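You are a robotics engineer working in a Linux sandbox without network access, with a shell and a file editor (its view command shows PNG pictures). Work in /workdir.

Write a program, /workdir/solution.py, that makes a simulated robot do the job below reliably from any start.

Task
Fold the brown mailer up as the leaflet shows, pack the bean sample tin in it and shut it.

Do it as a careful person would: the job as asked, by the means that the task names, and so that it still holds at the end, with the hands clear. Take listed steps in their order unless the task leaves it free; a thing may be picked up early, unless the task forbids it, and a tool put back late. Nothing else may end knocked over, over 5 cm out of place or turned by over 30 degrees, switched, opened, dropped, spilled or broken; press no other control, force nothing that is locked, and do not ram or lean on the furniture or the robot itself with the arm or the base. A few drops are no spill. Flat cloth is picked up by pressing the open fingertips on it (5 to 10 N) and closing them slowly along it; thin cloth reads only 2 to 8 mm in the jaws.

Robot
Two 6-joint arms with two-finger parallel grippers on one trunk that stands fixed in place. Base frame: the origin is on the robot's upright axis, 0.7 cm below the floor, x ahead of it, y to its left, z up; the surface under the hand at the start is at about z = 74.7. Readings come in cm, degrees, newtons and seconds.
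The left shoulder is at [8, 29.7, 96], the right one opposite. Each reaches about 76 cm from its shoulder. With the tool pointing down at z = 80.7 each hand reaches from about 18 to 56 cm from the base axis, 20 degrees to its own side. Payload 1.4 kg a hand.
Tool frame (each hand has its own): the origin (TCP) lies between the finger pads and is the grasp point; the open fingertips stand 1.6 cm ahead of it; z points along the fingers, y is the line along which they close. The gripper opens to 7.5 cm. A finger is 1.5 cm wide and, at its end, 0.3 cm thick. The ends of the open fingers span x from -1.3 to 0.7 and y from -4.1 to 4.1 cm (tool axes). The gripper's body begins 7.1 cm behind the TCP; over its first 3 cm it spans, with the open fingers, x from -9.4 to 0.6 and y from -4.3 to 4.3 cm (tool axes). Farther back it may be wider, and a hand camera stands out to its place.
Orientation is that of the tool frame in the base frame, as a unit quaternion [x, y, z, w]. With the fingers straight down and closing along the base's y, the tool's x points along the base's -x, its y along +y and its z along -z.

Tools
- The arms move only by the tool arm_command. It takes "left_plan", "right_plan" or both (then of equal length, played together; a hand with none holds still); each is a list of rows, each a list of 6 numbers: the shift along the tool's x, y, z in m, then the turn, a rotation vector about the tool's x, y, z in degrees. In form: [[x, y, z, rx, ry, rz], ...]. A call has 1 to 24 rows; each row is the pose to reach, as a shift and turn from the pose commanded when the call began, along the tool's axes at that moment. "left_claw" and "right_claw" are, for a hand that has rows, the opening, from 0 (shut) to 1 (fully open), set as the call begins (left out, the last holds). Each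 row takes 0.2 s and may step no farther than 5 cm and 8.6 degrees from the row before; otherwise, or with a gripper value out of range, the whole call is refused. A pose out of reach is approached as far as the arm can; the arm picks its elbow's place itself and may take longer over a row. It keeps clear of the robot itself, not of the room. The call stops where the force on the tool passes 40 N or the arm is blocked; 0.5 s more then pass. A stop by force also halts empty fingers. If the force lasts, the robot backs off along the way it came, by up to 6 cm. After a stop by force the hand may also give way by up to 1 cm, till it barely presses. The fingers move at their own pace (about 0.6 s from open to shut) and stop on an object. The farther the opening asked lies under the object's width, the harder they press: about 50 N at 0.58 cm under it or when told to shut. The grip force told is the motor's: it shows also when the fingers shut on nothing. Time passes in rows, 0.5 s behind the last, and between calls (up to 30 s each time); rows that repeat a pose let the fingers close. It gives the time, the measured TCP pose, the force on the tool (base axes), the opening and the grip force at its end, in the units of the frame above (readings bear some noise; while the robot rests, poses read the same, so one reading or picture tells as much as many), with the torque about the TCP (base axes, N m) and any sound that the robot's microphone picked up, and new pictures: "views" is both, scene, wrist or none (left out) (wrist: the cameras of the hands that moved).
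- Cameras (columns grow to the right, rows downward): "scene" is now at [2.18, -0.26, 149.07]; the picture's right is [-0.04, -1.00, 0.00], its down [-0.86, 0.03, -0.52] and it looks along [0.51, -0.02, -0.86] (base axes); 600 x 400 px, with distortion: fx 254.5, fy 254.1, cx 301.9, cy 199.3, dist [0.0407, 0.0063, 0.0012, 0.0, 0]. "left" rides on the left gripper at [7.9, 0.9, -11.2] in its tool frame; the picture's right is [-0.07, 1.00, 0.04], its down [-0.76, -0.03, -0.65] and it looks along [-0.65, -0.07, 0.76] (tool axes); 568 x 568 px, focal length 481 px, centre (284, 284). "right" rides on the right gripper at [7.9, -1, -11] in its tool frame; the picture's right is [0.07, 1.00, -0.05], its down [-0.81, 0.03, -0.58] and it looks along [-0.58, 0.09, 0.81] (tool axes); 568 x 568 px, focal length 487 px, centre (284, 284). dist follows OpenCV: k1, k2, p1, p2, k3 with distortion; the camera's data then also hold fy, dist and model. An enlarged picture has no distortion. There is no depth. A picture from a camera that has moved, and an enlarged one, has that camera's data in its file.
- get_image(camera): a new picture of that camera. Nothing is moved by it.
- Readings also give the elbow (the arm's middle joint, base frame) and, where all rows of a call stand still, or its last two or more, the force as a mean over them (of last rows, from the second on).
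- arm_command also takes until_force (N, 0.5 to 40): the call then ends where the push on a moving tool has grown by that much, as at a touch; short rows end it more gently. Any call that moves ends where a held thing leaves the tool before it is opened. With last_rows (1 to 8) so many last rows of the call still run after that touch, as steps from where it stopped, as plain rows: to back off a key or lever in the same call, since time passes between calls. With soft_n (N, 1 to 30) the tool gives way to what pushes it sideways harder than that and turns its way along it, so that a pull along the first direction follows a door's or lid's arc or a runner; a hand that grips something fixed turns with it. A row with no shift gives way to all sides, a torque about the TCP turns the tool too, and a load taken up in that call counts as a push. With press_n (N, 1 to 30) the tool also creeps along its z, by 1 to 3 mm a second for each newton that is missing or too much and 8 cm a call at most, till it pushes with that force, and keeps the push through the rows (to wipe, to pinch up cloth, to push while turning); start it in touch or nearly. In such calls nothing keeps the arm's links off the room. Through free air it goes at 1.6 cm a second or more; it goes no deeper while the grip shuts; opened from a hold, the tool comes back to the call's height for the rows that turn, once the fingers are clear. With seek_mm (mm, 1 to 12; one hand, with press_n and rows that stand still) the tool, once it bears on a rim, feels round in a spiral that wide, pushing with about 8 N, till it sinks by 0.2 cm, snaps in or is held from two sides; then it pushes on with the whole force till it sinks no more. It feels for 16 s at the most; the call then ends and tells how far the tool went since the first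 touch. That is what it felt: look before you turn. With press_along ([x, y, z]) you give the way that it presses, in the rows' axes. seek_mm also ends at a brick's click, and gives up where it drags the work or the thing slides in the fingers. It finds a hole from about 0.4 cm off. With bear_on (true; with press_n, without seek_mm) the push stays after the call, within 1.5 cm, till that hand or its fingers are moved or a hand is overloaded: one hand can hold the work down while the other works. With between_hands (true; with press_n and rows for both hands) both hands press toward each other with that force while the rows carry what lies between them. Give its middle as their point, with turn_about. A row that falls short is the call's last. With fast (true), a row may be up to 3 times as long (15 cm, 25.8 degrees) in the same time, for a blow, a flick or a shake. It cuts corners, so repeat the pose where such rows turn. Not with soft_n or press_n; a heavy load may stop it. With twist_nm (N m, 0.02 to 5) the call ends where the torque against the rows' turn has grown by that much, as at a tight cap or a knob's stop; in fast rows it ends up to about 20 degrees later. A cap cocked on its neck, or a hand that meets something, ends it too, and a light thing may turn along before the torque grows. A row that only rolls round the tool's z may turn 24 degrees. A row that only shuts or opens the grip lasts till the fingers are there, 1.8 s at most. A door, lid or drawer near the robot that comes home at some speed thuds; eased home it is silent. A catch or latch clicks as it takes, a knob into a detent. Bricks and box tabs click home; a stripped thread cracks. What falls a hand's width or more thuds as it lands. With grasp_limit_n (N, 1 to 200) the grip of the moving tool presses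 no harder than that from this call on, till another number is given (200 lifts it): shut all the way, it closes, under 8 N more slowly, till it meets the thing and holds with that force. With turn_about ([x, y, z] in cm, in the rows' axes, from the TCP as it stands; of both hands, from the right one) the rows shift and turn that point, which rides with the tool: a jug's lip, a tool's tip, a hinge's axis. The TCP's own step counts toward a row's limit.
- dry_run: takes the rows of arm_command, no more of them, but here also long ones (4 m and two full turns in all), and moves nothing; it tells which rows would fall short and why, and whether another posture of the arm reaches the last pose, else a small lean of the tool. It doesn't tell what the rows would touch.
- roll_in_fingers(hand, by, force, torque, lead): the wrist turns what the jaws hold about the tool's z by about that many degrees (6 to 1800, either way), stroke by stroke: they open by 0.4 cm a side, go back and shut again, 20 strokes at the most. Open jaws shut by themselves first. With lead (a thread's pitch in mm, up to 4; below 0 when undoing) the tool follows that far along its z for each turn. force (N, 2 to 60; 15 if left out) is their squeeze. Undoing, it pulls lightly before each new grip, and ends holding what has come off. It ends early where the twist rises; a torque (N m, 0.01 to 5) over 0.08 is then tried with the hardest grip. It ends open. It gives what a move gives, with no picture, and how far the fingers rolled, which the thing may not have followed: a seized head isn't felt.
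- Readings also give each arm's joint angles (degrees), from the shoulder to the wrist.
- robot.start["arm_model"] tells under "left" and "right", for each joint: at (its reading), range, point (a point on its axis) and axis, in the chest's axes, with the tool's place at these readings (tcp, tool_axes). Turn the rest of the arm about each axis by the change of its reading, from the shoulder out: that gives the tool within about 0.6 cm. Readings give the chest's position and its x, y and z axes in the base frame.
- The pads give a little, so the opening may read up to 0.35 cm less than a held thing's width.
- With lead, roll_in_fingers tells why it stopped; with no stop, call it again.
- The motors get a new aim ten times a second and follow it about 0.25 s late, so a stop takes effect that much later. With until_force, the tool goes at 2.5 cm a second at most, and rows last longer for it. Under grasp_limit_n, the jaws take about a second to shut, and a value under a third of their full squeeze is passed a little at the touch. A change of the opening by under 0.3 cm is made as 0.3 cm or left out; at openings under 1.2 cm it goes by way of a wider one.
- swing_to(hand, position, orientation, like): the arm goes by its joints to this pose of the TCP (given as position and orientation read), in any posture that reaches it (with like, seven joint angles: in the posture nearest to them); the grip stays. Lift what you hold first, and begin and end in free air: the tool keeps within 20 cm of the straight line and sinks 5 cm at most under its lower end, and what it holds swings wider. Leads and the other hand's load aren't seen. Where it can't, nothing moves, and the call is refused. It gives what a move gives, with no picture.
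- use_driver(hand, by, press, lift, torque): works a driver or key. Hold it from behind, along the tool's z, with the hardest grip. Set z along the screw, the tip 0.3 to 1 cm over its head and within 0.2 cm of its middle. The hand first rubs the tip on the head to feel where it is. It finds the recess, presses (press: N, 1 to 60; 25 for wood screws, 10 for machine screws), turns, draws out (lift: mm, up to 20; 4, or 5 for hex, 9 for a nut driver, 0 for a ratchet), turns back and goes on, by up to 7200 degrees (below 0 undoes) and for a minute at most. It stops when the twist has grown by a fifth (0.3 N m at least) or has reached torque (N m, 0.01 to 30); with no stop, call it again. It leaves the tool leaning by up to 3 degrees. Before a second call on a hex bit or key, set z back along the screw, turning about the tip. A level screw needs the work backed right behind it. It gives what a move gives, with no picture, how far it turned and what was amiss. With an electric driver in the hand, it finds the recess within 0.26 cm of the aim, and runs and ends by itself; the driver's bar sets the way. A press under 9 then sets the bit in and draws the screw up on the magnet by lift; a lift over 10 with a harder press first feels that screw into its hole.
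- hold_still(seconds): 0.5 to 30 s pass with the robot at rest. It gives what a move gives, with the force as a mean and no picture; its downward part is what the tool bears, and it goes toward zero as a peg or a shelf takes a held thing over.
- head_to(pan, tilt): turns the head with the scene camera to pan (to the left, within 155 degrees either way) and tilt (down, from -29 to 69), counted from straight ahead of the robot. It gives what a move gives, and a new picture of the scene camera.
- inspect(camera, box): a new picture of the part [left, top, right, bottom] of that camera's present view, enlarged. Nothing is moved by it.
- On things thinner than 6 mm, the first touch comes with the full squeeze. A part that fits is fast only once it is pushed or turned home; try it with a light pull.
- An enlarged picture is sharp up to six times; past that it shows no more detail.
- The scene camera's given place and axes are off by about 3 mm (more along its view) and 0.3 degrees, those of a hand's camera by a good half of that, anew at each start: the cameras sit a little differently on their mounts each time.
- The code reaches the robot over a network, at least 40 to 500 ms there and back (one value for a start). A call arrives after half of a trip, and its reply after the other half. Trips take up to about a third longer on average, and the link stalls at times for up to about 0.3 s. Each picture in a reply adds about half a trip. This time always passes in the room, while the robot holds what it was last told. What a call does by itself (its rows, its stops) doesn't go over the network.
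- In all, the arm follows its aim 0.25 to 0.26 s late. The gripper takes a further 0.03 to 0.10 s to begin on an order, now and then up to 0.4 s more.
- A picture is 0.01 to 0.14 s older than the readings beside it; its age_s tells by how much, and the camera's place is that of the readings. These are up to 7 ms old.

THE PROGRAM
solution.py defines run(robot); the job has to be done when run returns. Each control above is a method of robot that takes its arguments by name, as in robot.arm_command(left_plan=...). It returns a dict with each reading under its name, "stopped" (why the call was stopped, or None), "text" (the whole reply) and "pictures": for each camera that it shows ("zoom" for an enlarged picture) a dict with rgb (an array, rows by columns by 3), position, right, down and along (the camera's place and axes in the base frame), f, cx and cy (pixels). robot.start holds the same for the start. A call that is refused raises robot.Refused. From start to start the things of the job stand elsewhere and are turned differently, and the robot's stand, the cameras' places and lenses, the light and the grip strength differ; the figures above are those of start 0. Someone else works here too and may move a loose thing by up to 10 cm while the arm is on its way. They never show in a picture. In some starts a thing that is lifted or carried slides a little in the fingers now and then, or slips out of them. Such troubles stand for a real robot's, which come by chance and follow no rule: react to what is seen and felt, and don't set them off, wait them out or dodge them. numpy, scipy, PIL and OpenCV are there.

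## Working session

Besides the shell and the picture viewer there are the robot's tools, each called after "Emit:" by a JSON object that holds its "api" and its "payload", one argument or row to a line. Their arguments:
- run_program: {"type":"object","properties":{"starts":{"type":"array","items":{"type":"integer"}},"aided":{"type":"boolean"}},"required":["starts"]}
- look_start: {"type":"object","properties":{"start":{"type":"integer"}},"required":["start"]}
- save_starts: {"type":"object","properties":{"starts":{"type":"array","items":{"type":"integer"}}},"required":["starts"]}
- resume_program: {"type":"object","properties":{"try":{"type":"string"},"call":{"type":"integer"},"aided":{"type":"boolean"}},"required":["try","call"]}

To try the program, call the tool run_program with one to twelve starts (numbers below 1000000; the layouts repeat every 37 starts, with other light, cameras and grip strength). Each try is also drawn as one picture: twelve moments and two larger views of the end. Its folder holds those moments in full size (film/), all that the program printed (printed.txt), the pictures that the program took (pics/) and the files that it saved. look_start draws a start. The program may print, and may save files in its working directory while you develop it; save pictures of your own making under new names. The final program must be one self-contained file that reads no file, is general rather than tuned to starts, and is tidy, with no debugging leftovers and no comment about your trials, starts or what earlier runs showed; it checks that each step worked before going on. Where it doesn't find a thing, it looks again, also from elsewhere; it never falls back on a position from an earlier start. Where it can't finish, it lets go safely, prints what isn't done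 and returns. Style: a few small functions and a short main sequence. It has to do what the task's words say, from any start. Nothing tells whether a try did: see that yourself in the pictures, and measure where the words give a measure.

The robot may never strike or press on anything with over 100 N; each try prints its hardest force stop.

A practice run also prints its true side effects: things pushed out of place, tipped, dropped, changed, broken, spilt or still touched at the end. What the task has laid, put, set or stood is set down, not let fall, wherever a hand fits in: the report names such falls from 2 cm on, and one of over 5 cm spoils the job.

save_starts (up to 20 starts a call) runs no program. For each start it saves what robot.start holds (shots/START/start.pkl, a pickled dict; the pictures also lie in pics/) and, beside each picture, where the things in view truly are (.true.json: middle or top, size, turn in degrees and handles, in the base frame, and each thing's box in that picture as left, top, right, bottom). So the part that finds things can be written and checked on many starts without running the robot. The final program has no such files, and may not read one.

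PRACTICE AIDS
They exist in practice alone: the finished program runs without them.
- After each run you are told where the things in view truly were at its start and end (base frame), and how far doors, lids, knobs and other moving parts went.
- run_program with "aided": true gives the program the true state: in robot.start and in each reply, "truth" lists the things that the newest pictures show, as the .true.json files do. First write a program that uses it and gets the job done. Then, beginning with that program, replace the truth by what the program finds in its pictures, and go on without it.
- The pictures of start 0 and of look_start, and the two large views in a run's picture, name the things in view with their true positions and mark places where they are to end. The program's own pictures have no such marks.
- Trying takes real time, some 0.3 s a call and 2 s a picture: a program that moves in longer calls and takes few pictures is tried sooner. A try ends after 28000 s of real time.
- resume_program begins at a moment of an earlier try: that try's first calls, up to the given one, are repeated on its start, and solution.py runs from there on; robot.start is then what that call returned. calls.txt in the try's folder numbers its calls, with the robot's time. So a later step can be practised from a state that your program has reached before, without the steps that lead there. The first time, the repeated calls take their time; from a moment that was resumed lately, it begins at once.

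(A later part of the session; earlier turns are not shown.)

```bash
cd /workdir && cat m3_model.py m4_vision.py
```

```text
# ---------------------------------------------------------------- the mailer

TABLE_GUESS = 74.2
TIN, LABEL = (12.5, 5.5, 3.4), (4.4, 7.5)
CARD = .3
HALF_WIDTH, HALF_DEPTH, WALL = 10.85, 6.65, 6.25
Panel = namedtuple('Panel', 'parent hinge out corners')


def make_panels():
    """Each panel of the flat blank: its parent, a point of its crease, the way it extends, its corners."""
    def both(half):
        return half + [(-u, v) for u, v in half[::-1]]

    ear = [(10.5, 6.95), (16.3, 6.95), (16.65, 7.3), (16.65, 11.15), (14.2, 12.48), (10.5, 12.73)]
    table = {
        'base': (None, NIL, NIL, both([(10.85, -6.65), (10.85, 6.65)])),
        'front': ('base', 6.65, -V, both([(.4, -11.93), (.85, -12.28), (1.05, -12.9), (10.5, -12.9), (10.5, -6.65)])),
        'back': ('base', 6.65, V, both([(10.5, 6.65), (10.5, 12.9)])),
        'lid': ('back', 12.9, V, both([(9.7, 12.9), (9.7, 25.85)])),
        'tuck': ('lid', 25.85, V, both([(9.25, 25.85), (9.25, 29.3), (9.08, 30.2), (8.58, 30.93), (7.85, 31.43),
                                        (6.95, 31.6)]))}
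    for side, s in (('right ', 1), ('left ', -1)):
        for name, (parent, crease, corners) in {
            'outer': ('base', 10.85, [(10.85, -6.65), (11.3, -6.8), (17.1, -6.8), (17.1, 6.8), (11.3, 6.8),
                                      (10.85, 6.65)]),
            'top': (side + 'outer', 17.1, [(17.1, -6.4), (17.8, -6.4), (17.8, 6.4), (17.1, 6.4)]),
            'inner': (side + 'top', 17.8, [(u, v) for v, u in both([(6.4, 17.8), (6.08, 23.85), (4.75, 23.85),
                                                                    (4.5, 24.15), (2.45, 24.15), (2.2, 23.85)])]),
            'back ear': ('back', 10.5, ear),
            'front ear': ('front', 10.5, [(u, -v) for u, v in ear]),
            'wing': ('lid', 9.7, [(9.7, 13.2), (10.6, 13.36), (11.5, 13.85), (12.4, 14.62), (13.3, 15.72),
                                  (14.2, 17.1), (15.05, 18.7), (15.05, 23.35), (9.7, 25.25)])}.items():
            table[side + name] = (parent, crease, s * U, [(s * u, v) for u, v in corners])
    return {name: Panel(parent, crease * out + CARD / 2 * Z, out, np.array([(u, v, CARD / 2) for u, v in corners]))
            for name, (parent, crease, out, corners) in table.items()}


def cover(panel):
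    """Points spread over a panel and along its rim."""
    corners = panel.corners
    rim = np.vstack([np.linspace(a, b, int(norm(b - a)) + 1, endpoint=False)
                     for a, b in zip(corners, np.roll(corners, -1, 0))])
    inside = [(u, v, CARD / 2) for u, v in product(np.arange(-24, 32, 1.2), repeat=2)
              if cv2.pointPolygonTest(np.float32(corners[:, :2]), (u, v), True) > .5]
    return np.array([*rim, *inside])


PANELS = make_panels()
RIMS = {name: ConvexHull(panel.corners[:, :2]).equations for name, panel in PANELS.items()}
COVER = {name: cover(panel) for name, panel in PANELS.items()}


def family(name):
    """A panel and all that hangs on it."""
    return [name] + [kin for child in PANELS if PANELS[child].parent == name for kin in family(child)]


class Mailer:
    """Where the mailer lies (x, y, the table's z, yaw) and how far each crease is folded."""

    def __init__(self, place, folds=None):
        self.place, self.folds = np.array(place, float), dict(folds or dict.fromkeys(PANELS, 0.))

    def world(self, points):
        return self.place[:3] + points @ turn(self.place[3] * Z).T

    def local(self, points):
        return (points - self.place[:3]) @ turn(self.place[3] * Z)

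    def hand(self, pose):
        R = turn(self.place[3] * Z)
        return Pose(self.world(pose.p), R @ pose.R, R @ pose.force)

    def folded(self, name, points):
        """Where points of a panel of the flat blank are now, in the mailer's axes."""
        while name != 'base':
            panel = PANELS[name]
            points = panel.hinge + (points - panel.hinge) @ turn(self.folds[name] * np.cross(panel.out, Z)).T
            name = panel.parent
        return points

    def bent(self, name, angle):
        return Mailer(self.place, {**self.folds, name: angle})

    def ways(self, name):
        """The way a panel extends now, and the way it goes when it is folded further."""
        root, out, up = self.folded(name, np.array([NIL, PANELS[name].out, Z]))
        return out - root, up - root

    def angle_of(self, name, point):
        """How far a panel would have to be folded to pass through this point."""
        out, up = self.bent(name, 0).ways(name)
        arm = point - self.folded(name, PANELS[name].hinge)
        return (atan(arm @ up, arm @ out) + 90) % 360 - 90

    def swept(self, name, top):
        return np.vstack([self.bent(name, angle).balls(family(name)) for angle in np.arange(top, self.folds[name], -12)])

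    def balls(self, names=PANELS):
        points = np.vstack([self.folded(name, COVER[name]) for name in names])
        points = self.world(points[points[:, 2] > CARD])
        return np.column_stack([points, np.full(len(points), CARD)])


# ---------------------------------------------------------------- seeing

def camera_axes(pic):
    return np.column_stack([pic['right'], pic['down'], pic['along']])


def project(pic, points):
    x, y, z = np.moveaxis((points - pic['position']) @ camera_axes(pic), -1, 0)
    x, y = x / np.maximum(z, .1), y / np.maximum(z, .1)
    k1, k2, p1, p2, k3 = pic.get('dist', np.zeros(5))
    r = x * x + y * y
    radial = 1 + r * (k1 + r * (k2 + r * k3))
    return np.stack([pic['f'] * (x * radial + 2 * p1 * x * y + p2 * (r + 2 * x * x)) + pic['cx'] - .5,
                     pic.get('fy', pic['f']) * (y * radial + 2 * p2 * x * y + p1 * (r + 2 * y * y)) + pic['cy'] - .5], -1)


def sample(image, pixels):
    return map_coordinates(image, np.moveaxis(pixels[..., ::-1], -1, 0), order=1, mode='nearest')


def blur(image, sigma):
    return cv2.GaussianBlur(np.asarray(image, np.float32), (0, 0), sigma)


def redness(rgb):
    rgb = blur(rgb, 1.2) + 4
    return np.log(rgb[..., 0] / rgb[..., 1])


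def signed_distance(mask):
    """Distance in pixels from the mask's border, negative inside."""
    outside, inside = (cv2.distanceTransform(m.astype(np.uint8), cv2.DIST_L2, 0) for m in (~mask, mask))
    return np.where(mask, .5 - inside, outside - .5)


def make_blank_field():
    mask = np.zeros((2000, 2000), np.uint8)
    for panel in PANELS.values():
        cv2.fillPoly(mask, [np.int32((panel.corners[:, :2] + 40) * 25 * 16)], 1, shift=4)
    return signed_distance(mask > 0) / 25 + .02


BLANK_FIELD = make_blank_field()


def blank_distance(points):
    """How far points in the mailer's axes lie outside the flat blank's outline."""
    return sample(BLANK_FIELD, (points[..., :2] + 40) * 25)


def outline_rays(pic):
    """Rays, in the camera's axes, along the border between brown card and green table."""
    red = redness(pic['rgb'])
    down, across = np.gradient(blur(red, 1.2))
    rows, columns = np.nonzero(cv2.Canny(np.int16(across * 1e4), np.int16(down * 1e4), 250, 400, L2gradient=True))
    pixels = np.column_stack([columns, rows])
    way = unit(np.column_stack([across[rows, columns], down[rows, columns]]))
    profile = sample(red, pixels + np.arange(-6, 7)[:, None, None] * way)
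    low, high = profile[:2].mean(0), profile[-2:].mean(0)
    step = (high - low) * (high > .04) * (low > -.55)
    clean = step > max(.25, .8 * np.percentile(np.r_[step, 0], 85))
    shift = (.5 - (profile[2:-2] - low)[:, clean] / (high - low)[clean]).sum(0)
    pixels = (pixels[clean] + shift[:, None] * way[clean])[::3]
    return np.column_stack([pixels + .5 - [pic['cx'], pic['cy']], np.full(len(pixels), pic['f'])])


def outline_misfit(mailer, eye, rays):
    eye, rays = mailer.local(eye), rays @ turn(mailer.place[3] * Z)
    slopes = rays / np.minimum(rays[:, 2:], -1)
    return np.minimum(*(blank_distance(eye + (z - eye[2]) * slopes) for z in (0, CARD)))


def fit(misfit, start, spread, scales, usual=None):
    """Robust least squares, from coarse to fine, with a weak pull towards the usual values."""
    usual, found = start if usual is None else usual, start
    for scale in scales:
        def cost(x):
            e = misfit(x) / scale
            return np.r_[.3 * e / np.hypot(1, e), (x - usual) / spread]
        found = least_squares(lambda t: cost(found + (t - 1) * spread), np.ones(len(start)), diff_step=.001,
                              max_nfev=12, ftol=1e-3).x * spread - spread + found
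    return found


PLAN_STEP = .5
PLAN = np.stack(np.meshgrid(np.arange(0, 100, PLAN_STEP), np.arange(-65, 85, PLAN_STEP), [0.]), -1)[:, :, 0]


def from_above(pic, height):
    """The picture redrawn as a plan of the level at this height."""
    return cv2.remap(pic['rgb'], np.float32(project(pic, PLAN + height * Z)), None, cv2.INTER_LINEAR)


def best_match(plan, weights, reach, yaws):
    """Where and how turned a pattern of weights fits a plan best: the match, x, y and the yaw."""
    count = int(reach / PLAN_STEP)
    grid = np.stack(np.meshgrid(*[np.arange(-count, count + 1) * PLAN_STEP] * 2, [0.]), -1)[:, :, 0]
    plan, found = np.pad(np.float32(plan), count, mode='edge'), []
    for yaw in yaws:
        high, low = weights(grid @ turn(yaw * Z))
        pattern = np.float32(high / high.sum() - low / low.sum())
        _, match, _, (column, row) = cv2.minMaxLoc(cv2.matchTemplate(plan, pattern, cv2.TM_CCORR))
        found.append((match, *PLAN[row, column, :2], yaw))
    return max(found)


def spot_blank(pic):
    """The rough place of the flat blank in a wide picture, or None."""
    def weights(points):
        return blank_distance(points) < 0, abs(blank_distance(points) - 2) < 2
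    plan = np.clip(redness(from_above(pic, TABLE_GUESS)), -.2, .2)
    match, x, y, yaw = best_match(plan, weights, 37, range(-225, 135, 5))
    return [x, y, TABLE_GUESS, yaw] if match > .13 else None


def spot_tin(pic, table):
    """The rough place of the tin in a wide picture, by its pale label on the dark teal lid, or None."""
    def weights(points):
        along, across = abs(points[..., 0]), abs(points[..., 1])
        return (along < 3.3) & (across < 1.8), (abs(along - 5.1) < .8) & (across < 2.2)
    plan = blur(from_above(pic, table + TIN[2]), .6) + 4
    match, x, y, yaw = best_match(np.clip(np.log(plan[..., 0] / plan[..., 1]), -.9, -.1), weights, 7, range(0, 180, 10))
    return np.array([x, y, table, yaw]) if match > .25 else None


def fit_tin(pic, place):
    """The tin's exact place from its label in a close picture, or None."""
    grid = np.stack(np.meshgrid(*[np.arange(-100, 101) / 10] * 2, [TIN[2]]), -1)[:, :, 0] + place[:3]
    red = sample(blur(pic['rgb'][..., 0], 1), project(pic, grid))
    pale = np.uint8(red > .6 * np.percentile(red[80:121, 80:121], 80))
    pale = cv2.morphologyEx(pale, cv2.MORPH_OPEN, np.ones((3, 3)))
    for contour in cv2.findContours(pale, cv2.RETR_LIST, cv2.CHAIN_APPROX_SIMPLE)[0]:
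        middle, sides, yaw = cv2.minAreaRect(contour)
        if norm(np.sort(sides) / 10 - LABEL) < .8:
            return np.array([*grid[0, 0, :2] + np.array(middle) / 10, place[2], yaw + 90 * (sides[1] > sides[0])])
    return None


def map_table(pic, mailer):
    """The table's front edge (its inward normal and offset), and balls that fence off the leaflet."""
    red = redness(from_above(pic, mailer.place[2]))
    distance = blank_distance(mailer.local(PLAN))
    table, card = np.percentile(red[abs(distance - 4) < 2], 40), np.median(red[distance < -1])
    green = cv2.morphologyEx(np.uint8(red < .75 * table + .25 * card), cv2.MORPH_OPEN, np.ones((7, 7)))
    _, labels = cv2.connectedComponents(green | np.uint8(distance < 2))
    top = (labels == np.median(labels[distance < 0])) & (green > 0)
    points = PLAN[top]

    def support(way):
        return np.sum((points @ way < (points @ way).min() + 1) & (points[:, 0] > MOUNT_SHADOW + 2))
    inward = max((turn(angle * Z) @ U for angle in np.arange(-35, 80, .5)), key=support)
    offset = (points @ inward).min() - .5
    strange = np.uint8(~top & (distance > 2) & (PLAN @ inward > offset + 35) & (PLAN[..., 0] > MOUNT_SHADOW))
    strange = cv2.morphologyEx(strange, cv2.MORPH_OPEN, cv2.getStructuringElement(cv2.MORPH_ELLIPSE, (17, 17)))
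    rim = PLAN[abs(signed_distance(strange > 0) + 6) < .5][::3]
    fence = [np.column_stack([rim + .5 * h * unit(rim) + (mailer.place[2] + h) * Z, np.full(len(rim), 3.2)])
             for h in range(1, 27, 5)]
    return (inward, offset), np.vstack(fence)


def fit_blank(pic, place, height_spread):
    rays = outline_rays(pic) @ camera_axes(pic).T

    def misfit(x):
        return outline_misfit(Mailer(x[:4]), pic['position'], rays) - x[4]
    found = fit(misfit, np.r_[place, 0], np.array([5, 5, height_spread, 15, .05]), (1.5, .5, .15))
    return found[:4], np.sum(abs(misfit(found)) < .2)


def take_view(arm, pic):
    """What is needed of a hand camera's picture: the joint angles, and the eye and rays in the hand's axes."""
    p, R, _ = arm.read
    return arm.link_angles(), R.T @ (pic['position'] - p), outline_rays(pic) @ camera_axes(pic).T @ R


def camera_mount(arm, q, errors):
    p, R, _ = arm.corrected(q, errors)
    return Pose(p + R @ errors[18:21], R @ turn(errors[21:]))


def locate_hand(arm, mailer, view, scales):
    """The pose of the camera's mount at which the flat blank looks as in this view, or None."""
    q, eye, rays = view
    p, R, _ = camera_mount(arm, q, arm.errors)
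    rays = rays[abs(outline_misfit(mailer, p + R @ eye, rays @ R.T)) < 2.5 * scales[0]]

    def misfit(x):
        return outline_misfit(mailer, p + x[:3] + turn(x[3:]) @ R @ eye, rays @ (turn(x[3:]) @ R).T)
    found = fit(misfit, np.zeros(6), np.repeat([.7, 2.5], 3), scales)
    if np.sum(abs(misfit(found)) < .1) < max(80, .6 * len(rays)):
        return None
    return Pose(p + found[:3], turn(found[3:]) @ R)


def fit_arm(arm, mailer, views):
    """Fit the arm's errors to its views of the flat blank. Gives the number of views that agree."""
    def misfit(errors):
        pairs = [(camera_mount(arm, q, errors), pose) for q, pose in seen if pose is not None]
        return np.ravel([[a.p - b.p, turn_of(a.R @ b.R.T) / 4] for a, b in pairs])
    for scales in ((1.6, .6, .2, .06), (.5, .2, .06)):
        seen = [(view[0], locate_hand(arm, mailer, view, scales)) for view in views]
        arm.errors = fit(misfit, arm.errors, 12 * ERROR_SPREAD, (1, .3), USUAL_ERRORS)
    return np.sum(norm(misfit(arm.errors).reshape(-1, 6)) < .5)
```

```bash
cd /workdir && cat m5_bench.py m6_skills.py
```

```text
# ---------------------------------------------------------------- the bench

PARKED = np.array([-60, -15, 95, 72, 90, 0])


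class Bench(Rig):
    """The robot with all that it knows of the table, the leaflet, the mailer and the tin."""

    def __init__(self, robot):
        super().__init__(robot)
        self.mailer = Mailer([0, 0, TABLE_GUESS, 0])
        self.tin = self.edge = self.wide = self.grip = None
        self.fence = np.zeros((0, 4))
        self.random = np.random.default_rng(0)

    def inland(self, points):
        """How far points lie from the table's front edge."""
        return points @ self.edge[0] - self.edge[1]

    def tin_balls(self):
        if self.tin is None:
            return np.zeros((0, 4))
        points = np.array(list(product(np.linspace(-4.8, 4.8, 5), (-1.3, 1.3), [1.7])))
        return np.column_stack([self.tin[:3] + points @ turn(self.tin[3] * Z).T, np.full(len(points), 2.)])

    def things(self):
        return np.vstack([self.fence, self.tin_balls(), self.mailer.balls()])

    def other(self, arm):
        return self.left if arm is self.right else self.right

    def room(self, arm, pose, things, touching=False):
        """The least distance of the arm from these things, the robot's mount and the table."""
        balls = arm.balls(pose)
        _, _, z, r = balls.T
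        return min(ball_gap(balls, things), mount_gap(balls), (z - r)[r > 1.2 * touching].min() - self.mailer.place[2])

    def route(self, arm, goal):
        """A way through free air, even in the joints, with detours as far as they are needed."""
        other = self.other(arm)
        things = np.vstack([self.things(), other.body() + [0, 0, 0, 2]])
        ends = np.array([arm.link_angles(), arm.angles_for(goal)[0]])
        rooms = [min(3, self.room(arm, pose, things) - .3) for pose in (arm.pose(), goal)]
        for attempt in range(600):
            detour = self.random.normal(size=(2, 6)) * [1, 1, 1, 1, .6, 1] + [0, -1, 0, 0, 0, 0]
            knots = np.linspace(*ends, 4) + np.pad(detour, ((1, 1), (0, 0))) * min(attempt / 5, 25)
            knots[1:3] = np.clip(knots[1:3], JOINT_LOW + [8, 8, 40, 8, 8, 8], JOINT_HIGH - 8)
            way = [arm.corrected(q, arm.errors) for a, b in zip(knots, knots[1:])
                   for q in np.linspace(a, b, int(max(abs(b - a) / [3, 3, 3, 5, 5, 6])) + 2)[1:]]
            if all(arm.angles_for(pose)[1] > 0 and self.room(arm, pose, things) >
                   min(3, *(r + norm(pose.p - end.p) / 6 for r, end in zip(rooms, (way[0], goal)))) for pose in way):
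                return way
        raise Failed(f'the {arm.name} hand finds no free way')

    def travel(self, arm, goal, gap=None, **options):
        if gap is not None and abs(gap - arm.gap) > .3:
            self.move({arm: [arm.goal]}, gap=gap)
        if not self.move({arm: self.route(arm, goal)}, step=4.4, **options):
            raise Failed(f'the {arm.name} hand was stopped on its way')

    def park(self, *arms):
        for arm in arms:
            self.travel(arm, arm.corrected(PARKED, arm.errors))

    def look_wide(self, pan=12, tilt=56):
        self.wide = self.take(self.robot.head_to(pan=pan, tilt=tilt))['pictures']['scene']
        return self.wide

    def look_close(self, point, width):
        half = np.array([width / 2, width / 3])
        middle = np.clip(project(self.wide, point), half, [600, 400] - half)
        box = np.r_[middle - half, middle + half].astype(int).tolist()
        self.seen = self.robot.inspect(camera='scene', box=box)
        return self.seen['pictures']['zoom']


GAZES = (12, 56), (-15, 56), (35, 58), (10, 45)


def survey(bench):
    """Find the blank, the table's edge and the leaflet."""
    bench.move({arm: [Pose(*forward(arm.side, q)[:2]) for q in np.linspace(arm.q, [arm.q[0], *PARKED[1:]], 4)]
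                for arm in bench.arms}, step=4, gap=0)
    bench.park(*bench.arms)
    for gaze in GAZES:
        place = spot_blank(bench.look_wide(*gaze))
        if place is not None:
            place, support = fit_blank(bench.look_close(Mailer(place).world(6 * V), 240), place, 1.5)
            if support > 120:
                bench.mailer = Mailer(place)
                bench.edge, bench.fence = map_table(bench.wide, bench.mailer)
                return
    raise Failed('the flat mailer was not found')


def find_tin(bench):
    for gaze in GAZES:
        place = spot_tin(bench.look_wide(*gaze), bench.mailer.place[2])
        bench.tin = None if place is None else fit_tin(bench.look_close(place[:3] + TIN[2] * Z, 102), place)
        if bench.tin is not None:
            return
    raise Failed('the tin was not found')


def viewpoints(bench, arm, count):
    """Poses, as unlike each other as can be, from which the hand's camera sees corners of the blank."""
    things, found = bench.things(), []
    for _ in range(1500):
        lean, tilt, roll, distance = bench.random.uniform([-5, -10, -110, 25], [35, 50, 110, 32])
        R = turn(-lean * V) @ turn(-arm.side * tilt * U) @ axes(-Z, -U) @ turn(roll * Z)
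        corner = bench.mailer.world(bench.random.choice([[17, -8, 0], [17, 8, 0], [12, 14, 0], [10, 25, 0]])
                                    * [bench.random.choice([-1, 1]), 1, 1])
        pose = Pose(corner - R @ ([7.9, 0, -12.7] + distance * unit([-.4, 0, 1])), R)
        q, margin = arm.angles_for(pose)
        if margin > 10 and bench.inland(corner) > 5 and corner[0] > 26 and bench.room(arm, pose, things) > 4:
            found.append((q / [15, 20, 25, 25, 20, 50], pose))
    chosen = [min(found, key=lambda view: norm(view[0] - np.mean([q for q, _ in found], 0)))]
    while len(chosen) < count:
        chosen.append(max(found, key=lambda view: min(norm(view[0] - q) for q, _ in chosen)))
    return [pose for _, pose in chosen[:1] + sorted(chosen[1:], key=lambda view: view[0][5])]


def calibrate(bench, arm):
    """Learn how the arm truly stands at its readings, from its camera's pictures of the flat blank."""
    views, rests = [], []
    for pose in viewpoints(bench, arm, 11):
        bench.travel(arm, pose)
        bench.take(bench.robot.hold_still(seconds=.5))
        rests.append((arm.q, arm.lag()))
        views.append(take_view(arm, bench.robot.get_image(camera=arm.name)['pictures'][arm.name]))
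    arm.learn_friction(rests)
    agreeing = fit_arm(arm, bench.mailer, views)
    bench.park(arm)
    return agreeing


# ---------------------------------------------------------------- handling card

def tip(point, z, x=-V, force=NIL):
    return Pose(np.array(point, float), axes(z, x), np.array(force, float))


def slant(right, front=0):
    """The way the fingers point when the hand leans so far to the right and to the front."""
    return unit([-sin(right) * cos(front), sin(front), -cos(right) * cos(front)])


def shifted(pose, by, force=NIL):
    return Pose(pose.p + by, pose.R, np.array(force, float))


def reach(bench, arm, pose, gap=0):
    bench.travel(arm, bench.mailer.hand(pose), gap)


def bracing(grip, pose):
    """The holding hand's pose that takes up half of the other hand's sideways push."""
    return grip._replace(force=grip.force - .55 * pose.force * (U + V))


def stroke(bench, arm, poses, step=1., **options):
    """Lead a hand through poses that are given in the mailer's axes."""
    ways = {arm: poses}
    if bench.grip is not None:
        ways[bench.other(arm)] = [bracing(bench.grip, pose) for pose in poses]
    if not bench.move({arm: list(map(bench.mailer.hand, way)) for arm, way in ways.items()}, step, **options):
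        raise Failed(f'the {arm.name} hand was stopped')


def withdraw(bench, arm, *shifts):
    """Stop pushing, and go by these shifts along the mailer's axes."""
    now = Pose(bench.mailer.local(arm.pose().p), turn(-bench.mailer.place[3] * Z) @ arm.pose().R)
    stroke(bench, arm, [shifted(now, by) for by in np.cumsum([NIL, *shifts], 0)], 1.5)


def first_good(options, ease):
    """The first of these options whose ease reaches 1, or else the best one."""
    tried = []
    for option in options:
        tried.append((ease(option), option))
        if tried[-1][0] >= 1:
            break
    return max(tried, key=lambda pair: pair[0])[1]


def hold(bench, arm, spots, way, swept, force=22):
    """Press the card down at one of these spots, clear of the other hand's way."""
    other, hand = bench.other(arm), bench.mailer.hand
    hardest = max(way, key=lambda pose: norm(pose.force[:2]))
    way = list(map(hand, way))
    passing = np.vstack([other.balls(pose) for pose in (way + other.commands(way))[::2]]) + [0, 0, 0, 1]
    things = np.vstack([bench.things(), swept, passing])

    def ease(grip):
        commands = arm.commands([hand(grip), hand(bracing(grip, hardest))])
        margin = min(arm.angles_for(hand(grip))[1], *(inverse(arm.side, *c[:2])[1] for c in commands)) / 4 - 1
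        if margin < 0 or max(norm(c.p - hand(grip).p) for c in commands) > 13.5:
            return -9
        balls = np.vstack([arm.balls(c) for c in commands])
        room = min(1, margin, bench.room(arm, hand(grip), things, True), ball_gap(balls, passing), mount_gap(balls))
        return room - 4 * (1 + grip.force[2] / force)
    grip = first_good((tip((*spot, CARD)[:3], slant(-arm.side * right, front), turn(roll * Z) @ -V, -force * share * Z)
                       for share, spot, right, front, roll in
                       product((1, .8, .65), spots, (15, 30, 45), (10, 25, -10), (0, 30, -30, 60, -60, 90, -90))), ease)
    print('  hold', grip.p[:2], grip.R[:, 2], grip.R[:, 0], grip.force[2], round(ease(grip), 1))
    if ball_gap(arm.balls(hand(grip)), other.balls(other.pose())) < 5:
        bench.park(other)
    reach(bench, arm, shifted(grip, 2.5 * Z))
    stroke(bench, arm, [shifted(grip, NIL), grip])
    bench.grip = grip


def pinching(bench):
    return bench.grip.p[1] < -6


def let_go(bench, arm):
    grip, pinched, bench.grip = bench.grip, pinching(bench), None
    if pinched:
        stroke(bench, arm, [shifted(grip, NIL)], gap=3)
    withdraw(bench, arm, -6 * grip.R[:, 2] if pinched else 3 * Z)


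Edge = namedtuple('Edge', 'panel spot R push bend')


def prying(mailer, edge, angle, extra=0):
    bend = edge.bend * min(1, angle / 18) + extra
    return pushing(mailer, edge.panel, angle, (*edge.spot, 0), edge.R, bend, edge.push)


def pry(bench, arm, edge, top):
    """Butt the fingertips against a panel's free edge and carry it up by friction. Gives the angle reached."""
    mailer, out = bench.mailer, PANELS[edge.panel].out
    start = prying(mailer, edge, 0)
    reach(bench, arm, shifted(start, 1.8 * out + 3 * Z))
    stroke(bench, arm, [shifted(start, off * out, -down * Z - inward * out) for off, down, inward in
                        ((1.2, 0, 0), (1.2, 4, 0), (.1, 4, 7), (.1, 8, 3), (.1, 6, edge.push), (0, 0, edge.push))], .7)
    reached, extra = -9, 1
    while extra < 8:
        finger = mailer.local(arm.pose().p)
        angle = mailer.angle_of(edge.panel, finger)
        miss = (finger - prying(mailer, edge, angle).p) @ out
        print('%.0f' % angle, end=' ')
        if abs(miss) > 1.5:
            break
        reached, extra = angle, extra + .5 * (angle < reached + 1)
        if reached > top:
            break
        stroke(bench, arm, [prying(mailer, edge, max(angle, 0) + 4, extra)], .15)
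    withdraw(bench, arm, (3 + 6 * (1 - cos(min(reached, 90)))) * out)
    note(bench, 'pried')
    return reached


def levering(state, edge, depth=1.6):
    """The pose with the fingertips under a panel's lifted edge, and from upright on against its outer face."""
    rim, (along, up) = state.folded(edge.panel, np.array([*edge.spot, 0])), state.ways(edge.panel)
    down = edge.R[:, 2] - max(0, edge.R[:, 2] @ up) * up
    point = rim + np.clip(rim[2] - .2, .5, depth) * unit(down) - .3 * up
    return Pose(point, edge.R, edge.bend * up - edge.push * along)


def get_under(bench, arm, edge):
    """Bring the fingertips under a panel's lifted edge."""
    out, start = PANELS[edge.panel].out, levering(bench.mailer, edge)
    start = shifted(start, (max(.4, start.p[2] - .5) - start.p[2]) * Z)
    reach(bench, arm, shifted(start, 2.2 * out + 2 * Z))
    stroke(bench, arm, [shifted(start, 1.5 * out), shifted(start, NIL, -3 * out)], .7)
    note(bench, 'under', arm)


def pushing(mailer, name, angle, point, R, force, inward=0):
    """The pose that pushes on this point of a panel when that is folded so far."""
    mailer = mailer.bent(name, angle)
    along, up = mailer.ways(name)
    return Pose(mailer.folded(name, np.array(point, float)), R, force * up - inward * along)


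def touching(mailer, name, spot, R, force=0):
    """The pose at which the shut fingers, with their tips over this spot of a panel's face, just touch it."""
    frame = mailer.folded(name, np.array([spot, NIL, U, V, -Z if spot[2] else Z]))
    point, ways = frame[0], frame[2:] - frame[1]
    balls = SHUT_HAND[:, :3] @ (ways @ R).T + (*spot[:2], 0)
    aside = (balls[:, :2] @ RIMS[name][:, :2].T + RIMS[name][:, 2]).max(1, initial=0)
    over = aside < SHUT_HAND[:, 3]
    off = max(balls[over, 2] + np.sqrt(SHUT_HAND[over, 3] ** 2 - aside[over] ** 2))
    return Pose(point - off * ways[2], R, force * ways[2]), off


def cheapest_path(costs, steps):
    """One choice from each row of costs, such that they are least together with the steps between them."""
    total, links = costs[0], []
    for row in costs[1:]:
        links.append((total + steps).argmin(1))
        total = (total + steps).min(1) + row
    path = [total.argmin()]
    for link in links[::-1]:
        path.insert(0, link[path[0]])
    return path


def plan_fold(bench, arm, name, spot, states, forces):
    """Poses that push on a spot of a panel through these states of the mailer, with the hand clear of all else."""
    hands = np.array([axes(slant(-arm.side * out, front), -V + Z) @ turn(roll * Z) for out, front, roll in
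                      product(range(-15, 61, 15), range(-15, 61, 15), range(-120, 121, 20))])

    def cost(state, R, things):
        pose, off = touching(state, name, spot, R)
        margin = arm.angles_for(state.hand(pose))[1]
        if margin < 6 or off > 4 or pose.p[2] < .2:
            return 99
        return off + max(0, 18 - margin) / 5 + 2 * max(0, 2 - bench.room(arm, state.hand(pose), things, True))
    costs, other = [], bench.other(arm)
    for state in states:
        things = np.vstack([bench.fence, bench.tin_balls(), state.balls(set(PANELS) - set(family(name))), other.body()])
        costs.append([cost(state, R, things) for R in hands])
    path = cheapest_path(np.array(costs), 4 * (3 - np.einsum('aij,bij->ab', hands, hands)))
    print('  plan', name, np.array([row[k] for row, k in zip(costs, path)]), [(k // 78 * 15 - 15, k // 13 % 6 * 15 - 15, k % 13 * 20 - 120) for k in map(int, path[::len(path) // 2 - 1 or 1])])
    return [touching(state, name, spot, hands[k], force)[0] for state, k, force in zip(states, path, forces)]


Sweep = namedtuple('Sweep', 'name angles way')


def plan_sweep(bench, arm, name, spot, top, force, by=None, give=None):
    """Plan to fold a crease to the top angle by a spot of its panel, or of the one named, while others give way."""
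    mailer, rest = bench.mailer, bench.mailer.folds[name]
    lead = np.copysign(15, top - rest)
    angles = np.linspace(rest - lead, top, int(abs(top - rest) / 14) + 3)
    loads = np.clip((angles - rest) / lead, 0, 1)
    states = [mailer.bent(name, angle) for angle in angles]
    for state, load, (kin, stiffness) in ((*pair, item) for pair in zip(states, loads) for item in (give or {}).items()):
        p, _, push = touching(state, by or name, spot, np.eye(3), force * load)[0]
        lever = state.folded(by or name, np.array(spot)) - state.folded(kin, PANELS[kin].hinge)
        state.folds[kin] += np.cross(lever, push) @ np.cross(*state.ways(kin)) / stiffness
    return Sweep(name, angles, plan_fold(bench, arm, by or name, spot, states, force * loads))


def sweep(bench, arm, plan, rest):
    """Push a panel as planned, let it spring back to its rest, and draw the fingers off it."""
    name, angles, way = plan
    reach(bench, arm, shifted(way[0], -4 * way[0].R[:, 2]))
    stroke(bench, arm, way)
    press_home(bench, arm, way[-1])
    note(bench, 'top', arm)
    back = way[max(0, np.argmin(abs(angles - rest)) - 1):]
    stroke(bench, arm, [shifted(pose, NIL) for pose in back[::-1]] + [shifted(back[0], -4 * back[0].R[:, 2])], 1.5)
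    bench.mailer.folds[name] = rest
    note(bench, 'swept')


def press_home(bench, arm, pose):
    """Push harder till the fingers have got to this pose."""
    for _ in range(3):
        short = (pose.p - bench.mailer.local(arm.pose().p)) @ unit(pose.force)
        print('  short %.2f' % short, end='')
        if short < .15:
            break
        pose = pose._replace(force=pose.force * (1 + .35 * min(short, 1)))
        stroke(bench, arm, [pose])


def drag(bench, place, spots):
    """Press both hands on the card and slide it to a new place."""
    start = bench.mailer.place
    grips = {arm: axes(turn(-90 * Z) @ slant(-20 * arm.side, 15), -U) for arm in bench.arms}
    stages = [Mailer(p) for p in np.linspace(start, place, int(abs(place[3] - start[3]) / 6) + 2)]
    ways = {arm: [Pose(m.world(np.array(spots[arm], float)), grips[arm], -12 * Z) for m in stages] for arm in bench.arms}
    for arm, way in ways.items():
        bench.travel(arm, shifted(way[0], 3 * Z), 0)
        way[1:] = [b._replace(force=b.force + 5 * unit(b.p - a.p)) for a, b in zip(way, way[1:])]
    bench.move({arm: [shifted(way[0], NIL), *way, shifted(way[-1], NIL), shifted(way[-1], 3 * Z)]
                for arm, way in ways.items()}, 1.)
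    bench.mailer.place = np.array(place, float)
```

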